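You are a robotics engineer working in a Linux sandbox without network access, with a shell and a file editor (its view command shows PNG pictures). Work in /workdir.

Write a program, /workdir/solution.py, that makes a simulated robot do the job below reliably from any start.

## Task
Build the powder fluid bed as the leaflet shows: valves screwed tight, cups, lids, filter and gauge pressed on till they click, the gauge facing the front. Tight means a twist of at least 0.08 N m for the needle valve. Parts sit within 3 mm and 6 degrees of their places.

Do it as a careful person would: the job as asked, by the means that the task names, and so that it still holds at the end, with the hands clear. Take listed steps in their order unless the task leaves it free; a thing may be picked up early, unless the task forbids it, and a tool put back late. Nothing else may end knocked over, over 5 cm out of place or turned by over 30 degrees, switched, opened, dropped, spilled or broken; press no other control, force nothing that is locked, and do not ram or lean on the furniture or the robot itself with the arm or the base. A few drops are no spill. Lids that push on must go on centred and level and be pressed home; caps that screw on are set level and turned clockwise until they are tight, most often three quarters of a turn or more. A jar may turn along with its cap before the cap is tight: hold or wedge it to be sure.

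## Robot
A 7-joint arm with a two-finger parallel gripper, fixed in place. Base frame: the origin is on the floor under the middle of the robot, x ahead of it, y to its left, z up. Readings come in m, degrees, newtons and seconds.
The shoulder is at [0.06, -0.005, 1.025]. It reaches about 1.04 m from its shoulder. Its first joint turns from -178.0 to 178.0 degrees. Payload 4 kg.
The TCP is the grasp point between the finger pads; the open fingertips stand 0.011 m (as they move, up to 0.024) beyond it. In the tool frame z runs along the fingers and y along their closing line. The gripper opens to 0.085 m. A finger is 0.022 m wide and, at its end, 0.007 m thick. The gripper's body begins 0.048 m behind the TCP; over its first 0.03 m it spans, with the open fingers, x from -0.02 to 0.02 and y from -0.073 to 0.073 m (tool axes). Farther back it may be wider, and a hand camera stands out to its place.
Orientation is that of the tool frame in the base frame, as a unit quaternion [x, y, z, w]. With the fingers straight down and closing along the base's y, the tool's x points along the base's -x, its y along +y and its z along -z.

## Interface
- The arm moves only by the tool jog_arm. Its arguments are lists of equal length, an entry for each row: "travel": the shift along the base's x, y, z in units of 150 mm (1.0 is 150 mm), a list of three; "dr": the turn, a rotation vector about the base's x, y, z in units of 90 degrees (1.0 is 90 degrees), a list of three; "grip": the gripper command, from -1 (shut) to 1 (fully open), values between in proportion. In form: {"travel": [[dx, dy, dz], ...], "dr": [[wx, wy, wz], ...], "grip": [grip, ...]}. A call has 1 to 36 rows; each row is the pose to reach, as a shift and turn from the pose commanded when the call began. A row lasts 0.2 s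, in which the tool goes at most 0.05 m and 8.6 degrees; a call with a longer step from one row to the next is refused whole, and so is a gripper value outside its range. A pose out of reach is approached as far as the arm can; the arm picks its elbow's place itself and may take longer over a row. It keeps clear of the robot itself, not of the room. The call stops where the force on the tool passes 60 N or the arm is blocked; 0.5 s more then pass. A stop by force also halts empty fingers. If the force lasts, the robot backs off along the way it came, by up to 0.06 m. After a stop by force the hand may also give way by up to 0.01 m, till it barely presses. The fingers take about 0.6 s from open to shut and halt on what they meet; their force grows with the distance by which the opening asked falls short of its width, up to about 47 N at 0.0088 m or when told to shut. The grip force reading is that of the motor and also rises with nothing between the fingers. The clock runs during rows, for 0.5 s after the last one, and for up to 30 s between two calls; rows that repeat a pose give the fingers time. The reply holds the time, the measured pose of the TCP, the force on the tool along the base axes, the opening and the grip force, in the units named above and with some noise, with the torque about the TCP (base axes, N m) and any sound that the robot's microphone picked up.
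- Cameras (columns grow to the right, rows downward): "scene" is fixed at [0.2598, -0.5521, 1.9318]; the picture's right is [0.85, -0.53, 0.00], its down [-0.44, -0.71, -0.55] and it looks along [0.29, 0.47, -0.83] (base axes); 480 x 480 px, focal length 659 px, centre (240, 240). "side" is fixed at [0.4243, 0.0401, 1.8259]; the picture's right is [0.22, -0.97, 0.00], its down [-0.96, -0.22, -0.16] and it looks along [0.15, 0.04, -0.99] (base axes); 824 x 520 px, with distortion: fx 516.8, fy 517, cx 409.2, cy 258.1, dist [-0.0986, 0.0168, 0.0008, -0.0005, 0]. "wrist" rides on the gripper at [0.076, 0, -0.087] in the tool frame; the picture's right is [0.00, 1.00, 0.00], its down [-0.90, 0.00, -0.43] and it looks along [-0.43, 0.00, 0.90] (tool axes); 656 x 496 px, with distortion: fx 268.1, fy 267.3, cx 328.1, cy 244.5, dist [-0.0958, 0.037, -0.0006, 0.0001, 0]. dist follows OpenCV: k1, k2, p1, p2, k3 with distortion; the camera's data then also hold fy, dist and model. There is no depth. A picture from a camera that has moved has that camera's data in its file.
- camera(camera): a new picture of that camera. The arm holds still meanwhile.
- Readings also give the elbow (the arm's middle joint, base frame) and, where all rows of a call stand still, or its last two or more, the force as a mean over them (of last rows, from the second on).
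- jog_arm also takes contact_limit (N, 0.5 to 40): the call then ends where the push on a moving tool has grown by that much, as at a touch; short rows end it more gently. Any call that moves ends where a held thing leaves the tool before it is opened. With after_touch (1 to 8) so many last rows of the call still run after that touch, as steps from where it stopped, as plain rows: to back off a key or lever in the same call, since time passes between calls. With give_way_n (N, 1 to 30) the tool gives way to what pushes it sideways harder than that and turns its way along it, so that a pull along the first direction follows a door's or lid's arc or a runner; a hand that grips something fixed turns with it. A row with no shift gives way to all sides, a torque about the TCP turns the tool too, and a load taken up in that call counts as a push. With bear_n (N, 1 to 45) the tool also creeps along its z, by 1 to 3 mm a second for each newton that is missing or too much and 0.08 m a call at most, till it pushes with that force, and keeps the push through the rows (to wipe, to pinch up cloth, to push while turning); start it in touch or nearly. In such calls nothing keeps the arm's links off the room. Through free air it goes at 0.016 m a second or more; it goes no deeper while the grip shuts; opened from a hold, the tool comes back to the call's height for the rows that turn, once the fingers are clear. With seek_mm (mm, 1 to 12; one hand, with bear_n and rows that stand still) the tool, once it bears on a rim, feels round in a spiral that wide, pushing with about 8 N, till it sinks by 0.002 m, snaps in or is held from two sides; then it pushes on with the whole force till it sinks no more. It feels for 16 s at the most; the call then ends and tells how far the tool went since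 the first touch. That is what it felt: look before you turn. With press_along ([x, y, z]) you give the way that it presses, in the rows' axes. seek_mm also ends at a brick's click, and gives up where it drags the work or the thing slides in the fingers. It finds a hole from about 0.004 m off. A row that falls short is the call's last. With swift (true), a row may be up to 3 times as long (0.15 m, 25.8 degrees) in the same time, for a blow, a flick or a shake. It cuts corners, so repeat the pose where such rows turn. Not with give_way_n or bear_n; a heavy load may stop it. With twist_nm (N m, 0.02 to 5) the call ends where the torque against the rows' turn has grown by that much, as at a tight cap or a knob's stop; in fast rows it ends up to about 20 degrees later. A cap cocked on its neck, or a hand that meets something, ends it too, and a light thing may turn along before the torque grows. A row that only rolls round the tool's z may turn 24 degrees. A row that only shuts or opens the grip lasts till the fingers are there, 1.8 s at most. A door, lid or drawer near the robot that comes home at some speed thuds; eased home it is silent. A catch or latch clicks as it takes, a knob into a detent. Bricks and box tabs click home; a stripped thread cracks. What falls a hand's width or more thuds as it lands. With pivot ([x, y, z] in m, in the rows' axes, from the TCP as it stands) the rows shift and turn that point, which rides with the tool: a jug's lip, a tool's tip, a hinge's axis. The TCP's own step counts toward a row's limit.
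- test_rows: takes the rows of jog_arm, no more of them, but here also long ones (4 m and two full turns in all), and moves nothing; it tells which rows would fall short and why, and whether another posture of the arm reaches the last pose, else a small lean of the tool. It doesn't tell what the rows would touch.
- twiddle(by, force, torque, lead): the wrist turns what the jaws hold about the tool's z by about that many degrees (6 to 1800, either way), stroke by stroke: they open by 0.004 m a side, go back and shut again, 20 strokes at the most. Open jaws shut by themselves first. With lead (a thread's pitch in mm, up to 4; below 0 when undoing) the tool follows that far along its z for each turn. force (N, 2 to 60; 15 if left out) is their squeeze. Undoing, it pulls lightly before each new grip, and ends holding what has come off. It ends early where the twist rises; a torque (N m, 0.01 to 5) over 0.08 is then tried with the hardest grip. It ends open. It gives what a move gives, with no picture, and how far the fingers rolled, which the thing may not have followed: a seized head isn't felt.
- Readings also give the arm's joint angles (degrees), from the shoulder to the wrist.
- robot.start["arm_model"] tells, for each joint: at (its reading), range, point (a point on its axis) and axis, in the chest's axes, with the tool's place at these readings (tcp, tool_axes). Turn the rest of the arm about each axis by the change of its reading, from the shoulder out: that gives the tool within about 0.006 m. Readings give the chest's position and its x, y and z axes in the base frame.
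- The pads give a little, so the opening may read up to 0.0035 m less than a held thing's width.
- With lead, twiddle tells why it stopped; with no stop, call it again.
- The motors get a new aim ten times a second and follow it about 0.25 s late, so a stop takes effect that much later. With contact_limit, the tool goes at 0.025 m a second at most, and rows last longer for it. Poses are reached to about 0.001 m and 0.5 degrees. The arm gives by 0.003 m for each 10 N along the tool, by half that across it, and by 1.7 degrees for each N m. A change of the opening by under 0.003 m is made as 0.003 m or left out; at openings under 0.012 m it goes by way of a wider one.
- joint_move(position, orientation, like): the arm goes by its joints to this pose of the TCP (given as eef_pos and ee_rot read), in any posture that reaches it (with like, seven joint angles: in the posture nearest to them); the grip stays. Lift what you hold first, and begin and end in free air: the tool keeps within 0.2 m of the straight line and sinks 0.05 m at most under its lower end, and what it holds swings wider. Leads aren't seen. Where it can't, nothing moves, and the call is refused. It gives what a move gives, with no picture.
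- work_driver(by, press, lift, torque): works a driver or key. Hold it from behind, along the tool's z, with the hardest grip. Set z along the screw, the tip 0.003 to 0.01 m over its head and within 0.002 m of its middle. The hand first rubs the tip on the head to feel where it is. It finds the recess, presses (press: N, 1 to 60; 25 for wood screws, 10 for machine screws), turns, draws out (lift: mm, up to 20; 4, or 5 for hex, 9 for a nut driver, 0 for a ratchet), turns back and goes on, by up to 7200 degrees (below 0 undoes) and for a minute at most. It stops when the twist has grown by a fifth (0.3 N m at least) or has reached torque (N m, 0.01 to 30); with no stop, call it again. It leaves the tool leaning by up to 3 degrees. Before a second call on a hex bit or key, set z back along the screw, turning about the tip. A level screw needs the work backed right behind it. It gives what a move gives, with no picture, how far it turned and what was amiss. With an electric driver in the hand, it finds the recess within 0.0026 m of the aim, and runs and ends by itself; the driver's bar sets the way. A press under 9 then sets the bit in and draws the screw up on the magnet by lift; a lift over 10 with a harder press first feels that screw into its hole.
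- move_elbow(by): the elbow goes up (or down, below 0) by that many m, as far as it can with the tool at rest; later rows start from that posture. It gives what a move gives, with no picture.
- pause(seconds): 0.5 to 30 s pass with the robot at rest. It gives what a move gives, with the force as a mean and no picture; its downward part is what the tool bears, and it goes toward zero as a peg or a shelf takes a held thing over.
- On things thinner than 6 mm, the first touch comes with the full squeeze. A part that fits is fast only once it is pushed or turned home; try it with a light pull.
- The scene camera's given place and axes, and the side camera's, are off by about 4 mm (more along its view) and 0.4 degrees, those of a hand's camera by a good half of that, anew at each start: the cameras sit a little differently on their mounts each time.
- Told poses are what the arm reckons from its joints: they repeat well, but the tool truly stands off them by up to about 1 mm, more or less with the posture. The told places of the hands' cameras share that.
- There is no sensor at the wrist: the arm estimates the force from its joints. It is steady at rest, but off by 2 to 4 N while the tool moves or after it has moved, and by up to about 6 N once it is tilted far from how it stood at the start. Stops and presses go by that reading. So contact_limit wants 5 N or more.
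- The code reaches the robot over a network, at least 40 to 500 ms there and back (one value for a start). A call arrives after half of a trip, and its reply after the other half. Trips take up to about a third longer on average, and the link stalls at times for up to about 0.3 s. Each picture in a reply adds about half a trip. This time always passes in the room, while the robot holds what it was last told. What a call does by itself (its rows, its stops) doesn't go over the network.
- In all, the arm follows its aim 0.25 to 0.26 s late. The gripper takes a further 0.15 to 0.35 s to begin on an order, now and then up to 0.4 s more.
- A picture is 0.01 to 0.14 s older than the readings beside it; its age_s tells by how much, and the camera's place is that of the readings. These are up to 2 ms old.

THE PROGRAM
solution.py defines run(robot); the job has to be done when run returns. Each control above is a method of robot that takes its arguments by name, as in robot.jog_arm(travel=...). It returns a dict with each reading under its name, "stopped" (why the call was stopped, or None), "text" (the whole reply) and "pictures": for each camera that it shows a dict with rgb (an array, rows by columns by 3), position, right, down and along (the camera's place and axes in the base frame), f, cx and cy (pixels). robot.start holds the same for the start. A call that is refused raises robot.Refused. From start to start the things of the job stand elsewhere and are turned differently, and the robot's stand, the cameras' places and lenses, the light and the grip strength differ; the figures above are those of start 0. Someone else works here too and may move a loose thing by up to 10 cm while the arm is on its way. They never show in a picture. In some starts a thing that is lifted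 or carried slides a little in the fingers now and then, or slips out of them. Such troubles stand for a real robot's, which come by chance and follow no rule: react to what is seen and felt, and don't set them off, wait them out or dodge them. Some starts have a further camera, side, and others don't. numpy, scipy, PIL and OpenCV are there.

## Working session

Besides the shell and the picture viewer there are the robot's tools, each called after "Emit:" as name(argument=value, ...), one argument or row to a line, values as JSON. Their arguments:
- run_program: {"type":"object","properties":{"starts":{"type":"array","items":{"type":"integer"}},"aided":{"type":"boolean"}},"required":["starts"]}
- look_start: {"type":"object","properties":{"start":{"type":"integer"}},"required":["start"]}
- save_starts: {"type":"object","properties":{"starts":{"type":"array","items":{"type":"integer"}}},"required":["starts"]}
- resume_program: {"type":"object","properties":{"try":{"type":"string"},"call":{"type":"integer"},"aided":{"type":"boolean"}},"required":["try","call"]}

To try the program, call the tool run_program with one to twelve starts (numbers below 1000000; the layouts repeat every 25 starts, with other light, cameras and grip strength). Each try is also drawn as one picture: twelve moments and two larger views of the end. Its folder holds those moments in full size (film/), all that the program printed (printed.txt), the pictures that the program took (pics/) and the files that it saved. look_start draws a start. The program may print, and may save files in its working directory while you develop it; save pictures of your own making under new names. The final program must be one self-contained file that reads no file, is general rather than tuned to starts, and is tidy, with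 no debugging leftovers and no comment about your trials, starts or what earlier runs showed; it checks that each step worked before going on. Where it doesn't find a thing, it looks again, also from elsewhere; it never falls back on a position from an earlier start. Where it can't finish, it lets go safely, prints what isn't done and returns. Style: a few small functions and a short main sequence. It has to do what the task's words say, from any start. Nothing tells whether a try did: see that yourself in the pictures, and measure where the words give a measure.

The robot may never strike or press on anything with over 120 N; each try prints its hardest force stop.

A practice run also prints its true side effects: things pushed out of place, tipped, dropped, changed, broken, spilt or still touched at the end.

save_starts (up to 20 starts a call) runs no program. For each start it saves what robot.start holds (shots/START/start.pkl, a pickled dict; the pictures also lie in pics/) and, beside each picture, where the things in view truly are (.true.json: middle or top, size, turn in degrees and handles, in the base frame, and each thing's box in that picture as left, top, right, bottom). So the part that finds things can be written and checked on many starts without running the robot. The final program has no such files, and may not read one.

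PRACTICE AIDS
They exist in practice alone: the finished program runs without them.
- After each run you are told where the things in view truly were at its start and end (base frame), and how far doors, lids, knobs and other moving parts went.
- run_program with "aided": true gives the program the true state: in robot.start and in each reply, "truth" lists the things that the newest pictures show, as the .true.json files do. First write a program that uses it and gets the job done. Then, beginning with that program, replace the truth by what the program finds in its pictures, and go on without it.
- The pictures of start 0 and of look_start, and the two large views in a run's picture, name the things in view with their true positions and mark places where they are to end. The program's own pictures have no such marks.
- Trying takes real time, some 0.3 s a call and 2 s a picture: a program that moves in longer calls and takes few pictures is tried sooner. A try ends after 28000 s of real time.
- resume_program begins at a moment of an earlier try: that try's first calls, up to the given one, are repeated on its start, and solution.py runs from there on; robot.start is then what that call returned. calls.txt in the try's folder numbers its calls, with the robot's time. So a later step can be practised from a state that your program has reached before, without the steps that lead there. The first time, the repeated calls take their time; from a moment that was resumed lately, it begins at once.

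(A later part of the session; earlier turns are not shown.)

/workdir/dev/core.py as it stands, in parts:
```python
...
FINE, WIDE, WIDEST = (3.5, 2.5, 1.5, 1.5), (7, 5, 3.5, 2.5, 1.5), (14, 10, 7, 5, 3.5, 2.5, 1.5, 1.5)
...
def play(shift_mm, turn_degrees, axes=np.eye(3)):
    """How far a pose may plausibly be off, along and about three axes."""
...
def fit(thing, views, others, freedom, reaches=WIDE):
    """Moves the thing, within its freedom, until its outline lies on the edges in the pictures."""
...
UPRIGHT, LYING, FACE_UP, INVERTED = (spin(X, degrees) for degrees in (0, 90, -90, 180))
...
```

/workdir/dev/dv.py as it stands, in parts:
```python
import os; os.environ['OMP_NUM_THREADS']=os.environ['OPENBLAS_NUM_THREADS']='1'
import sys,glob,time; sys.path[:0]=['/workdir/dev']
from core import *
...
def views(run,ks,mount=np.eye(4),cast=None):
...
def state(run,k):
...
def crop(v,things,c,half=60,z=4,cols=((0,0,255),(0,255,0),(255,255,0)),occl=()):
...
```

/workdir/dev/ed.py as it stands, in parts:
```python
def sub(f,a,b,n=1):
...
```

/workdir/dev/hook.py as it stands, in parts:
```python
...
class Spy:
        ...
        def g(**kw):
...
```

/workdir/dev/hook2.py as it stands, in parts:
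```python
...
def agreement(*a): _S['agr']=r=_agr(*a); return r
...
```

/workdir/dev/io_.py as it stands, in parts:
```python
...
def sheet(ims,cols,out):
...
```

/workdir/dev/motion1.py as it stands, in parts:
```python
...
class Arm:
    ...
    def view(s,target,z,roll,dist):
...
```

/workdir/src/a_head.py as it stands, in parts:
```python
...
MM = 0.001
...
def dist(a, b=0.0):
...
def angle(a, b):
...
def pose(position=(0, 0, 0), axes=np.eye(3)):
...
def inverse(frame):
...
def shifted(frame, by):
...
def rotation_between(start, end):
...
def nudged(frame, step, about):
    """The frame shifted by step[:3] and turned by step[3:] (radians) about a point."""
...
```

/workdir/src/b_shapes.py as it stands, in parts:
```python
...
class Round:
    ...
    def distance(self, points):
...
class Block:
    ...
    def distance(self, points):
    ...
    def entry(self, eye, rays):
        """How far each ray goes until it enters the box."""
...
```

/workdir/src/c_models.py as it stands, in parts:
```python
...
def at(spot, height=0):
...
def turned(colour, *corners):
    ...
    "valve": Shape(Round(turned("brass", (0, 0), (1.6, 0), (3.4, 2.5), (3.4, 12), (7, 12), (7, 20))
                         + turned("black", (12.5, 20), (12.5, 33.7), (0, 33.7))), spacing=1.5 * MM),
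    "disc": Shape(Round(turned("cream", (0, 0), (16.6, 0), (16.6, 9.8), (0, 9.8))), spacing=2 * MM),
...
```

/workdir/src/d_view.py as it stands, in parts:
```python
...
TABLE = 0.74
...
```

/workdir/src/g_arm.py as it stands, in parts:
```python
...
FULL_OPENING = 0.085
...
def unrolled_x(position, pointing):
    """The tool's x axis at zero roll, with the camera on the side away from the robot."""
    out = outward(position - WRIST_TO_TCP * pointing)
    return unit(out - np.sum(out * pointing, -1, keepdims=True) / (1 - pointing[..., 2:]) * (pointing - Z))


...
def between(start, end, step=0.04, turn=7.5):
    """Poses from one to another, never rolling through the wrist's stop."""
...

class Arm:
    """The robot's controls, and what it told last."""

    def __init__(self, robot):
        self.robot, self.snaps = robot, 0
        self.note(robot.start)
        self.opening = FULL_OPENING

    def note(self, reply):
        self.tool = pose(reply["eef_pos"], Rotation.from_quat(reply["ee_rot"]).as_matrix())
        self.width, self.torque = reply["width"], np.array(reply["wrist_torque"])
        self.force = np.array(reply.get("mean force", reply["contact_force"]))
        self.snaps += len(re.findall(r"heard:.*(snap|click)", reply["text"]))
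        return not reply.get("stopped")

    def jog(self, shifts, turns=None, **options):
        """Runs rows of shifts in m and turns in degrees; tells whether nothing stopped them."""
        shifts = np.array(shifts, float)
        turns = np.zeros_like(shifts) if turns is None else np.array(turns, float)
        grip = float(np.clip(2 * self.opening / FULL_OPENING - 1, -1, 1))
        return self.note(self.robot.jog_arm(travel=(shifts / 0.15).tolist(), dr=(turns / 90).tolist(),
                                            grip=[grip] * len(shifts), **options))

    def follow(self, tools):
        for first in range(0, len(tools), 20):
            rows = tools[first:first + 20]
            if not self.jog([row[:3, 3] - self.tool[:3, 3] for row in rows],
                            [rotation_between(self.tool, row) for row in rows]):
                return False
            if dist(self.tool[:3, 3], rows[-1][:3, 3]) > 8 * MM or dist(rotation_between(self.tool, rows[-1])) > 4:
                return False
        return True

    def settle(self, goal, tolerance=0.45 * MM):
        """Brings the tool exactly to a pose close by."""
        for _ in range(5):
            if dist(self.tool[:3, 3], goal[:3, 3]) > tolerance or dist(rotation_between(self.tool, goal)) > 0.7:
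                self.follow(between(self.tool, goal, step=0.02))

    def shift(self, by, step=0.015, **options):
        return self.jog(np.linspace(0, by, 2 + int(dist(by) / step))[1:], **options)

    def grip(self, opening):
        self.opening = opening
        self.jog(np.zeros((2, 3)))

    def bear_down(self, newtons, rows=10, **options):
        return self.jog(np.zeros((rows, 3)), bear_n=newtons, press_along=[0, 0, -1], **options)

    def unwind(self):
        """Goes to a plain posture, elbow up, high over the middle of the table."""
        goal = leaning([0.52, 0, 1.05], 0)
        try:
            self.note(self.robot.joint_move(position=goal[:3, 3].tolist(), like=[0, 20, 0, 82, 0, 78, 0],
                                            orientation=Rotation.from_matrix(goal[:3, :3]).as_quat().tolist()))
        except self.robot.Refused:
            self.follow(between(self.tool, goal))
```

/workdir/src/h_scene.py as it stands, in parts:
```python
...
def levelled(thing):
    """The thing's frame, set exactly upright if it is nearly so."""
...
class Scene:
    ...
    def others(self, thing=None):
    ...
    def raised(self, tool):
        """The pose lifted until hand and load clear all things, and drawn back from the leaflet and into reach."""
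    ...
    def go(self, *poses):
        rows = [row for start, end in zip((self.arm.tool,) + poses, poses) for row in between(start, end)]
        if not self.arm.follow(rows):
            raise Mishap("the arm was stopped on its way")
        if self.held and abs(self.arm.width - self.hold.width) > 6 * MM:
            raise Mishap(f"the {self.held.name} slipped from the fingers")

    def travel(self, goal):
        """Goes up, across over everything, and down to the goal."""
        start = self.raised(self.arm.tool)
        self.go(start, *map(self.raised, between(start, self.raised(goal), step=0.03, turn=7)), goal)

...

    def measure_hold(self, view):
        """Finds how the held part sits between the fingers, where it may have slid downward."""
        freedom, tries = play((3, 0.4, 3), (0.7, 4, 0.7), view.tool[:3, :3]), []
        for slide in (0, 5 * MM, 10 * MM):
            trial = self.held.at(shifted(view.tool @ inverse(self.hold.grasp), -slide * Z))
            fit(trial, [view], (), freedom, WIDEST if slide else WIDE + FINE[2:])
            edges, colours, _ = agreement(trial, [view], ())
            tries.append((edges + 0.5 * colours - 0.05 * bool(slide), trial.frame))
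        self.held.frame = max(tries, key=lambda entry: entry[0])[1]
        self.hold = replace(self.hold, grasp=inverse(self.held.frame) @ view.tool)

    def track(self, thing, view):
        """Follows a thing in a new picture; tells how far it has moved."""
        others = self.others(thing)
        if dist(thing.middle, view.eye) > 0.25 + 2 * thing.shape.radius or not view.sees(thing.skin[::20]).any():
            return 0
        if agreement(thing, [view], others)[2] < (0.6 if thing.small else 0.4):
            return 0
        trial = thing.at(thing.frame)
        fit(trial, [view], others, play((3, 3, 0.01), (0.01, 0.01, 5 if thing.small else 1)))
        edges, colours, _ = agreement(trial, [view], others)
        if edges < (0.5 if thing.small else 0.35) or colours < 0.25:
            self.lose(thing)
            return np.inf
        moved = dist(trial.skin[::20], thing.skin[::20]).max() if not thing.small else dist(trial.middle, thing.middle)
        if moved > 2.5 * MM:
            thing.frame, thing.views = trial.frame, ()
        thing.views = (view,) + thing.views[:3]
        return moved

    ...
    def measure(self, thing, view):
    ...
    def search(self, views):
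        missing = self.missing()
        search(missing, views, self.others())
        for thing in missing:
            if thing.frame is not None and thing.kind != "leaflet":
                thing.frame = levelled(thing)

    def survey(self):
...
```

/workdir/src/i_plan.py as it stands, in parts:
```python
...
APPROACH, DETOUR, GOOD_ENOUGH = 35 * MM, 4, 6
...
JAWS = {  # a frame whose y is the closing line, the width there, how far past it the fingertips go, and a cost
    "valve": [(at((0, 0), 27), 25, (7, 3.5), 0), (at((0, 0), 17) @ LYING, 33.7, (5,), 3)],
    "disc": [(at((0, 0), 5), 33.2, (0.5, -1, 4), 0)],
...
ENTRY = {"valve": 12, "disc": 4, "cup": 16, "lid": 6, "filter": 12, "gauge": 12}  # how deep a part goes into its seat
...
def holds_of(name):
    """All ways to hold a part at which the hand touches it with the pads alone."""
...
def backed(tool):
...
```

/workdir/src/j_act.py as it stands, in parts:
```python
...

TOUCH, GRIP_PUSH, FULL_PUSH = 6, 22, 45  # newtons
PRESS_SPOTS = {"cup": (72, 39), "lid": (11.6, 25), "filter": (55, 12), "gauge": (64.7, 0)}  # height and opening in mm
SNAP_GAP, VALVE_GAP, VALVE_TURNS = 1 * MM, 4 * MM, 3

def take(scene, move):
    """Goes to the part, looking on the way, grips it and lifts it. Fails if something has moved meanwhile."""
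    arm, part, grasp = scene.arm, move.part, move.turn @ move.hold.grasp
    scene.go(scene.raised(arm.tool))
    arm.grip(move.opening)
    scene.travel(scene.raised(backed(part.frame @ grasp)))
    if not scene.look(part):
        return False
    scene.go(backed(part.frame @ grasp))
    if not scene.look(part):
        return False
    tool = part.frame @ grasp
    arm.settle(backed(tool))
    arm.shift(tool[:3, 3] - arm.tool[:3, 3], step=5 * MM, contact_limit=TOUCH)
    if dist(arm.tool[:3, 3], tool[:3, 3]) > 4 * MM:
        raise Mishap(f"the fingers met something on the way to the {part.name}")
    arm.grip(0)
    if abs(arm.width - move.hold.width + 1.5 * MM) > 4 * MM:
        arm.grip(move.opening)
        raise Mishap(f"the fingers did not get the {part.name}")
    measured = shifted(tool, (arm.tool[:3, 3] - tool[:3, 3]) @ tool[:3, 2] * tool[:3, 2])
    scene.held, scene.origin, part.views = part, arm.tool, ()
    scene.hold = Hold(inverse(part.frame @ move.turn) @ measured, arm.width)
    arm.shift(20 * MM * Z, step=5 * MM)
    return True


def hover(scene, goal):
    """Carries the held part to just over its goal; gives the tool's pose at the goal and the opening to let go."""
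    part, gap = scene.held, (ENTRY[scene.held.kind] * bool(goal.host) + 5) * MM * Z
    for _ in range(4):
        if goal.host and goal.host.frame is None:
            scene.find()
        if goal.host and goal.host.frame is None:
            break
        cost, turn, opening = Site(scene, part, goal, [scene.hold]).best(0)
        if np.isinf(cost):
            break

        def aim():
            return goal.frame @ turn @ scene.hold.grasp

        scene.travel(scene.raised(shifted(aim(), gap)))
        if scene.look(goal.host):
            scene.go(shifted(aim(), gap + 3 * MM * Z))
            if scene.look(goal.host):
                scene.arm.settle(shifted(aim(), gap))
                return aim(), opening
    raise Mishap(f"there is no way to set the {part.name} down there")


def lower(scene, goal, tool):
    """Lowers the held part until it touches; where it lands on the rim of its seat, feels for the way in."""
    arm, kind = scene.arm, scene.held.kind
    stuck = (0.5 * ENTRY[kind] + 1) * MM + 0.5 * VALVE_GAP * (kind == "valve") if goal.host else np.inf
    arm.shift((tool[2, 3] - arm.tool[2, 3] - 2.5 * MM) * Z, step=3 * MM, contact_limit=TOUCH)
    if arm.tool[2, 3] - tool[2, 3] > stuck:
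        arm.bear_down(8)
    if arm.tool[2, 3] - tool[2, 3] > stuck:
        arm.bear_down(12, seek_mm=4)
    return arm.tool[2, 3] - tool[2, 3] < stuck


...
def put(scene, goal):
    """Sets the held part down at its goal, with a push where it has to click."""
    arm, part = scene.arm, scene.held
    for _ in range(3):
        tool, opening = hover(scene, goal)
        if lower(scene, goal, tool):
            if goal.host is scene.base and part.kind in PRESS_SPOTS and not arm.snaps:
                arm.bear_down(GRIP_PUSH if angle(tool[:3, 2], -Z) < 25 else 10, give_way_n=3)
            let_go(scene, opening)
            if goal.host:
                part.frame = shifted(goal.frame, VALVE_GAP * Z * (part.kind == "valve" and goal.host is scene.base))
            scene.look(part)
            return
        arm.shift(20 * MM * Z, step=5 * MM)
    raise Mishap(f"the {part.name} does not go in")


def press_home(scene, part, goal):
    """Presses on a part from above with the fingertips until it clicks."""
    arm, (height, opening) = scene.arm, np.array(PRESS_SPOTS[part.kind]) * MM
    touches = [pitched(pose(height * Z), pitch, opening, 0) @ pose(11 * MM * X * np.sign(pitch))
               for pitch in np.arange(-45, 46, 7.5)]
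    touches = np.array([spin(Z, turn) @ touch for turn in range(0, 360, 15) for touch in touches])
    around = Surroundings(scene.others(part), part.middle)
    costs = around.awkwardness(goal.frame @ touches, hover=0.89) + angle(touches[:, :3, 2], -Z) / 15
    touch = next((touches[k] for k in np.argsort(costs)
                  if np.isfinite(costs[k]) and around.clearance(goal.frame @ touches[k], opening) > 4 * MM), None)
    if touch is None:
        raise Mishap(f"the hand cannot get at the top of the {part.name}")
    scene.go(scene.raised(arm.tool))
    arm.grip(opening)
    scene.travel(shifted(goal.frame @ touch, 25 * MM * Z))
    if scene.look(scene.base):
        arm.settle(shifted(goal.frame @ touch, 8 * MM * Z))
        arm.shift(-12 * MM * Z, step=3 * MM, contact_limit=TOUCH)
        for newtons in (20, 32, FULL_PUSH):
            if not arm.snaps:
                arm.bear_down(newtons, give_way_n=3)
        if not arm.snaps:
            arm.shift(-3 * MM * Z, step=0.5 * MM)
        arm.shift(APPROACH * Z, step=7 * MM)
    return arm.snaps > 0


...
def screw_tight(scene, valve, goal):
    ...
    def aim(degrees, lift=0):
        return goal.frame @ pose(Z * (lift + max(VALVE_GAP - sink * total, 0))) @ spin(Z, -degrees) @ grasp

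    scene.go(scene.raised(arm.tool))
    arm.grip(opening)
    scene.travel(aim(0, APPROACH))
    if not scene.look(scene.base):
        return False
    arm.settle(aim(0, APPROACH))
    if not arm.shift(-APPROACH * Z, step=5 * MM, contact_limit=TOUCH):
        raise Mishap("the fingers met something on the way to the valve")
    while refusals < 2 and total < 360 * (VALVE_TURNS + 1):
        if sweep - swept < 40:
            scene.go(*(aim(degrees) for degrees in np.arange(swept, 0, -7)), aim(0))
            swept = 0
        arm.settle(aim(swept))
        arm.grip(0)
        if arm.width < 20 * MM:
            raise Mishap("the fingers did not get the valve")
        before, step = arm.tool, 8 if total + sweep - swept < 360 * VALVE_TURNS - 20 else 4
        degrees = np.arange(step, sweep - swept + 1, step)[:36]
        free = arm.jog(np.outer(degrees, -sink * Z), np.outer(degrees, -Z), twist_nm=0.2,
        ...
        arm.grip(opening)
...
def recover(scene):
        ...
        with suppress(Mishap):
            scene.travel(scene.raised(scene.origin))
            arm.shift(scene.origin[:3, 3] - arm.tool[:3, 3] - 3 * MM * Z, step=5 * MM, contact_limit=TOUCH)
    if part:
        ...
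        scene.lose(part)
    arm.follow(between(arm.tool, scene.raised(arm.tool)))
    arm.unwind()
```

View /workdir/v/a.png

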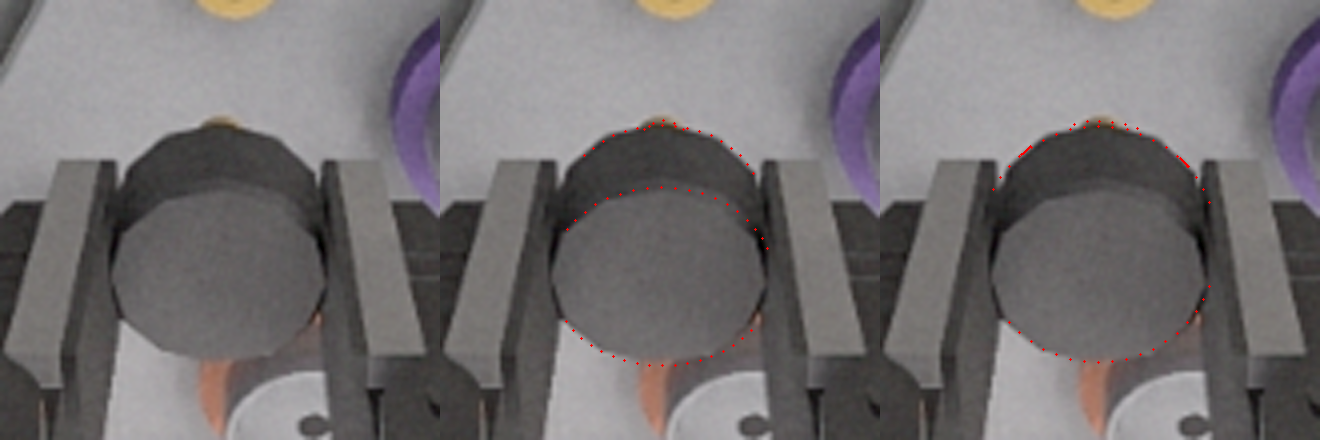

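```bash
cd /workdir; python3 - <<'E'
import sys,re; sys.path.insert(0,'/workdir/dev')
from ed import sub
f='src/g_arm.py'
sub(f,'/ (1 - pointing[..., 2:])','/ (1.000001 - pointing[..., 2:])')
s=open('/workdir/'+f).read()
a=s.index('class Arm:'); b=s.index('    def shift(self')
s=s[:a]+'''class Arm:
    """The robot's controls. The tool is its pose as told last, the aim its pose as commanded."""

    def __init__(self, robot):
        self.robot, self.snaps, self.opening = robot, 0, FULL_OPENING
        self.note(robot.start)

    def note(self, reply):
        self.aim = self.tool = pose(reply["eef_pos"], Rotation.from_quat(reply["ee_rot"]).as_matrix())
        self.width = reply["width"]
        self.snaps += len(re.findall(r"heard:.*(snap|click)", reply["text"]))
        return not reply.get("stopped")

    def jog(self, shifts, turns=None, **options):
        """Runs rows of shifts in m and turns in degrees; tells whether nothing stopped them."""
        shifts = np.array(shifts, float)
        turns = np.zeros_like(shifts) if turns is None else np.array(turns, float)
        grip = float(np.clip(2 * self.opening / FULL_OPENING - 1, -1, 1))
        aim = nudged(self.aim, np.r_[shifts[-1], np.radians(turns[-1])], self.aim[:3, 3])
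        free = self.note(self.robot.jog_arm(travel=(shifts / 0.15).tolist(), dr=(turns / 90).tolist(),
                                            grip=[grip] * len(shifts), **options))
        miss = np.r_[(self.tool - aim)[:3, 3], np.radians(rotation_between(aim, self.tool))]
        if free and dist(miss[:3]) < 2 * MM and dist(miss[3:]) < np.radians(1):
            self.aim = nudged(aim, 0.3 * miss, aim[:3, 3])
        return free

    def follow(self, tools):
        for first in range(0, len(tools), 24):
            rows = tools[first:first + 24]
            if not self.jog([(row - self.aim)[:3, 3] for row in rows], [rotation_between(self.aim, row) for row in rows]):
                return False
            if dist(self.tool[:3, 3], rows[-1][:3, 3]) > 8 * MM or dist(rotation_between(self.tool, rows[-1])) > 4:
                return False
        return True

'''+s[b:]
s=s.replace('''    def grip(self, opening):''','''    def feel(self, by):
        """Shifts slowly until the tool touches something; tells whether the way was free."""
        return self.shift(by, step=4 * MM, contact_limit=6)

    def grip(self, opening):''').replace('self.follow(between(self.tool, goal))','self.follow(between(self.aim, goal))')
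s=s.replace('''    def bear_down(self, newtons, rows=10, **options):
        return self.jog(np.zeros((rows, 3)), bear_n=newtons, press_along=[0, 0, -1], **options)
''','''    def bear_down(self, newtons, **options):
        self.jog(np.zeros((10, 3)), bear_n=newtons, press_along=[0, 0, -1], **(options or {"give_way_n": 3}))
''')
open('/workdir/'+f,'w').write(s)
f='src/j_act.py'
sub(f,'TOUCH, GRIP_PUSH, FULL_PUSH = 6, 22, 45','GRIP_PUSH, FULL_PUSH = 22, 45')
sub(f,'''    arm.settle(backed(tool))
    arm.shift(tool[:3, 3] - arm.tool[:3, 3], step=5 * MM, contact_limit=TOUCH)
''','''    scene.go(backed(tool))
    arm.feel((tool - arm.aim)[:3, 3])
''')
sub(f,'scene.arm.settle(shifted(aim(), gap))','scene.go(shifted(aim(), gap))')
sub(f,'''    stuck = (0.5 * ENTRY[kind] + 1) * MM + 0.5 * VALVE_GAP * (kind == "valve") if goal.host else np.inf
    arm.shift((tool[2, 3] - arm.tool[2, 3] - 2.5 * MM) * Z, step=3 * MM, contact_limit=TOUCH)
''','''    stuck = min(0.6 * ENTRY[kind], 4) * MM + VALVE_GAP * (kind == "valve") if goal.host else np.inf
    arm.feel((tool - arm.aim)[:3, 3] - 2.5 * MM * Z)
''')
sub(f,', give_way_n=3)',')',0)
sub(f,'''        arm.settle(shifted(goal.frame @ touch, 8 * MM * Z))
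        arm.shift(-12 * MM * Z, step=3 * MM, contact_limit=TOUCH)
''','''        scene.go(shifted(goal.frame @ touch, 8 * MM * Z))
        arm.feel(-12 * MM * Z)
''')
sub(f,'''    arm.settle(aim(0, APPROACH))
    if not arm.shift(-APPROACH * Z, step=5 * MM, contact_limit=TOUCH):''','''    scene.go(aim(0, APPROACH))
    if not arm.feel(-APPROACH * Z):''')
sub(f,'''        if sweep - swept < 40:
            scene.go(*(aim(degrees) for degrees in np.arange(swept, 0, -7)), aim(0))
            swept = 0
        arm.settle(aim(swept))
''','''        back = np.arange(swept, 0, -7) if sweep - swept < 40 else ()
        swept = 0 if len(back) else swept
        scene.go(*map(aim, back), aim(swept))
''')
sub(f,'arm.shift(scene.origin[:3, 3] - arm.tool[:3, 3] - 3 * MM * Z, step=5 * MM, contact_limit=TOUCH)','arm.feel((scene.origin - arm.aim)[:3, 3] - 3 * MM * Z)')
sub(f,'arm.follow(between(arm.tool, scene.raised(arm.tool)))','arm.follow(between(arm.aim, scene.raised(arm.aim)))')
sub(f,'scene.go(scene.raised(arm.tool))','scene.rise()',0)
sub(f,'SNAP_GAP, VALVE_GAP, VALVE_TURNS = 1 * MM, 4 * MM, 3','VALVE_GAP, VALVE_TURNS = 4 * MM, 3')
sub('src/g_arm.py','return self.shift(by, step=4 * MM, contact_limit=6)','return self.shift(by, step=max(4 * MM, dist(by) / 34), contact_limit=6)')
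f='src/h_scene.py'
sub(f,'zip((self.arm.tool,) + poses, poses)','zip((self.arm.aim,) + poses, poses)')
sub(f,'''    def travel(self, goal):
        """Goes up, across over everything, and down to the goal."""
        start = self.raised(self.arm.tool)
''','''    def rise(self):
        self.go(self.raised(self.arm.aim))

    def travel(self, goal):
        """Goes up, across over everything, and down to the goal."""
        start = self.raised(self.arm.aim)
''')
s=open('/workdir/'+f).read()
a=s.index('    def measure_hold'); b=s.index('    def track')
s=s[:a]+'''    def measure_hold(self, view):
        """Finds how the held part sits between the fingers, where it may have slid down or swung."""
        expected, best = view.tool @ inverse(self.hold.grasp), (-1, None)
        freedom, pads = play((1, 0.4, 1), (0.4, 1, 0.4), view.tool[:3, :3]), view.tool[:3, 3]
        for swing, slide in itertools.product((0, 1, -1, 2, -2), (0, 1, 2, -1)):
            step = np.r_[-4 * MM * slide * Z, np.radians(9 * swing) * view.tool[:3, 1]]
            trial = self.held.at(nudged(expected, step, pads))
            fit(trial, [view], (), freedom, WIDE + FINE[2:])
            edges, colours, _ = agreement(trial, [view], ())
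            merit = edges + 0.5 * colours - 0.03 * abs(slide) - 0.08 * abs(swing)
            best = max(best, (merit, trial.frame), key=lambda entry: entry[0])
            if edges > 0.75 and colours > 0.6:
                break
        self.held.frame = best[1]
        self.hold = replace(self.hold, grasp=inverse(self.held.frame) @ view.tool)

'''+s[b:]
s=s.replace('''            if thing.frame is not None and thing.kind != "leaflet":
                thing.frame = levelled(thing)
''','''            if thing.frame is not None and thing.small:
                skin = thing.skin
                gap = min([skin[:, 2].min() - TABLE] + [other.distance(skin).min() for other in self.others(thing)])
                thing.frame = shifted(levelled(thing), -gap * Z * (gap > 2.5 * MM))
                self.measure(thing, thing.views[0])
''')
open('/workdir/'+f,'w').write(s)
sub('src/i_plan.py','''(at((0, 0), 17) @ LYING, 33.7, (5,), 3)],''','''(at((0, 0), 5), 6.8, (0,), 2.9),
              (at((0, 0), 17) @ LYING, 33.7, (5,), 3)],''')
sub('src/c_models.py','turned("black", (12.5, 20), (12.5, 33.7), (0, 33.7))','turned("black", (12.6, 20), (12.6, 33), (11.8, 34), (0, 34))')
E
python3 build.py dev/hook.py dev/hook2.py; cat > /tmp/k.py <<'E'
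import sys; sys.path.insert(0,'/workdir/dev')
from dv import *
v,sc=state('012_start18',15); g=[x for x in holds_of('valve') if x.cost==0][0]; sc.hold=g; sc.measure_hold(v); h=sc.held
print((inverse(v.tool)@h.frame).round(4), inverse(g.grasp).round(4), agreement(h,[v],()))
sheet([crop(v,[h],h.middle,55,4)],3,'/workdir/v/a.png')
for n in('valve','disc','purple cup','purple lid','filter','gauge'): t=time.time(); H=holds_of(n); print(n,len(H),sorted({round(float(angle(h.grasp[:3,2],-Z))) for h in H if h.cost<(angle(h.grasp[:3,2],-Z)/60)**2+1.3}),round(time.time()-t,2))
E
python3 /tmp/k.py; cat > dev/lg.sh <<'E'
#!/bin/bash
# lg.sh run from to : compact log
cut -c1-${W:-200} /workdir/runs/$1/log.txt | sed 's/ j\[[^]]*\]//; s/jog_a/j/; s/contact_limit/cl/; s/the force on the tool changed.*/touch/' | awk -v a=$2 -v b=$3 '/^#/{n=substr($1,2)+0} n>=a&&n<=b'
E
chmod +x dev/lg.sh
```

```text
[[-1.00e+00  0.00e+00 -8.50e-03  2.00e-04]
 [-0.00e+00  1.00e+00  1.70e-03 -4.00e-04]
 [ 8.50e-03  1.70e-03 -1.00e+00  4.41e-02]
 [ 0.00e+00  0.00e+00  0.00e+00  1.00e+00]] [[-1.      0.     -0.      0.    ]
 [ 0.      1.      0.      0.    ]
 [ 0.      0.     -1.      0.0441]
 [ 0.      0.      0.      1.    ]] (np.float64(0.9686976478395605), np.float64(0.9820792372239396), np.float64(0.94))
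valve 107 [0, 7, 8, 15, 23, 30, 38, 45, 52, 60, 68, 75, 82, 90, 97, 98, 105, 112, 113, 120, 128, 135, 142, 150, 158, 165, 172, 180] 0.0
disc 72 [0, 7, 8, 15, 23, 30, 38, 45, 52, 60, 68, 75, 82, 90, 97, 98, 105, 112, 113, 120, 128, 135, 142, 150, 158, 165, 172, 180] 0.07
purple cup 180 [0, 7, 8, 15, 23, 30, 38, 45, 52, 60, 68, 75, 82, 90, 97, 98, 105, 112, 113, 120, 128, 135, 142, 150, 158, 165, 172, 180] 0.53
purple lid 105 [0, 7, 8, 15, 23, 30] 0.26
filter 144 [0, 7, 8, 15, 23, 30, 38, 45, 52, 60, 68, 75, 82, 90, 97, 98, 105, 112, 113, 120, 128, 135, 142, 150, 158, 165, 172, 180] 0.21
gauge 734 [0, 7, 8, 15, 22, 23, 30, 38, 45, 52, 60, 68, 75, 82, 83, 90, 97, 98, 105, 112, 113, 120, 128, 135, 142, 150, 158, 165, 172, 173, 180] 1.77
```

Emit:
run_program(
  starts=[18],
  aided=true,
)

```text
start 18: the program ran to its end; ended at 824 s after 371 calls; force stops 0; side effects: none; picture: runs/013_start18/film.png
truly, at the start (base frame, m): fluid bed base middle [0.579, 0.094, 0.765], turned 161.0 degrees; porous disc middle [0.466, 0.439, 0.763], turned 2.0 degrees; porous disc middle [0.467, 0.373, 0.763], turned 2.0 degrees; porous disc middle [0.469, 0.307, 0.763], turned 2.0 degrees; powder cup middle [0.605, 0.316, 0.788], turned -88.0 degrees; cup lid middle [0.562, -0.28, 0.765], turned -126.0 degrees; needle valve middle [0.541, -0.19, 0.772], turned -126.0 degrees; powder cup middle [0.602, 0.436, 0.788], turned -88.0 degrees; cup lid middle [0.523, -0.333, 0.765], turned -126.0 degrees; needle valve middle [0.506, -0.238, 0.772], turned -126.0 degrees; powder cup middle [0.543, 0.375, 0.788], turned -88.0 degrees; cup lid middle [0.601, -0.226, 0.765], turned -126.0 degrees; needle valve middle [0.47, -0.287, 0.772], turned -126.0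 degrees; air gauge middle [0.599, -0.362, 0.787], turned -126.0 degrees; air filter middle [0.652, -0.289, 0.788], turned -126.0 degrees; valve and lid board middle [0.561, -0.278, 0.753], turned -126.0 degrees
truly, at the end (base frame, m): fluid bed base middle [0.579, 0.094, 0.765], turned 161.0 degrees; porous disc middle [0.461, 0.104, 0.791], turned -29.0 degrees; porous disc middle [0.621, 0.048, 0.791], turned -29.0 degrees; porous disc middle [0.542, 0.076, 0.791], turned -31.0 degrees; powder cup middle [0.622, 0.048, 0.81], turned -99.0 degrees; cup lid middle [0.562, -0.28, 0.765], turned -126.0 degrees; needle valve middle [0.644, 0.114, 0.783], turned -88.0 degrees; powder cup middle [0.775, 0.618, 0.765], turned 82.0 degrees; cup lid middle [0.523, -0.333, 0.765], turned -126.0 degrees; needle valve middle [0.564, 0.142, 0.783], turned -87.0 degrees; powder cup middle [0.461, 0.103, 0.81], turned -122.0 degrees; cup lid middle [0.601, -0.226, 0.765], turned -126.0 degrees; needle valve middle [0.484, 0.169, 0.783], turned -50.0 degrees; air gauge middle [0.599, -0.362, 0.787], turned -126.0 degrees; air filter middle [0.652, -0.289, 0.788], turned -126.0 degrees; valve and lid board middle [0.561, -0.278, 0.753], turned -126.0 degrees
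Trying again: the arm was stopped on its way.
Trying again: no way to grip the orange cup.
Trying again: no way to grip the orange cup.
Trying again: no way to grip the orange cup.
Trying again: no way to grip the orange cup.
Trying again: no way to grip the orange cup.
Not done: orange cup, purple lid, orange lid, green lid, filter, gauge
cpu 113 calls 371 t 824.1
```

```bash
cd /workdir; ls; wc -l src/*.py dev/*.py
```

```text
build.py
dev
pics
runs
shots
solution.py
src
start0
v
    60 src/a_head.py
   157 src/b_shapes.py
    87 src/c_models.py
   122 src/d_view.py
   158 src/e_match.py
   164 src/f_find.py
   116 src/g_arm.py
   199 src/h_scene.py
   223 src/i_plan.py
   193 src/j_act.py
    74 src/k_main.py
    35 dev/ba.py
    44 dev/col.py
  1553 dev/core.py
     7 dev/crop.py
    44 dev/dv.py
     2 dev/ed.py
    46 dev/exp.py
    18 dev/hand0.py
    18 dev/hook.py
    43 dev/hook2.py
    10 dev/io_.py
    18 dev/kin.py
    40 dev/motion0.py
    51 dev/motion1.py
    80 dev/prof.py
    42 dev/t_cal.py
    19 dev/t_col.py
    29 dev/t_find.py
    23 dev/t_find0.py
    13 dev/t_plan.py
    35 dev/t_prof.py
    10 dev/t_see.py
    18 dev/tri.py
    15 dev/x_collect.py
  3766 total
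```

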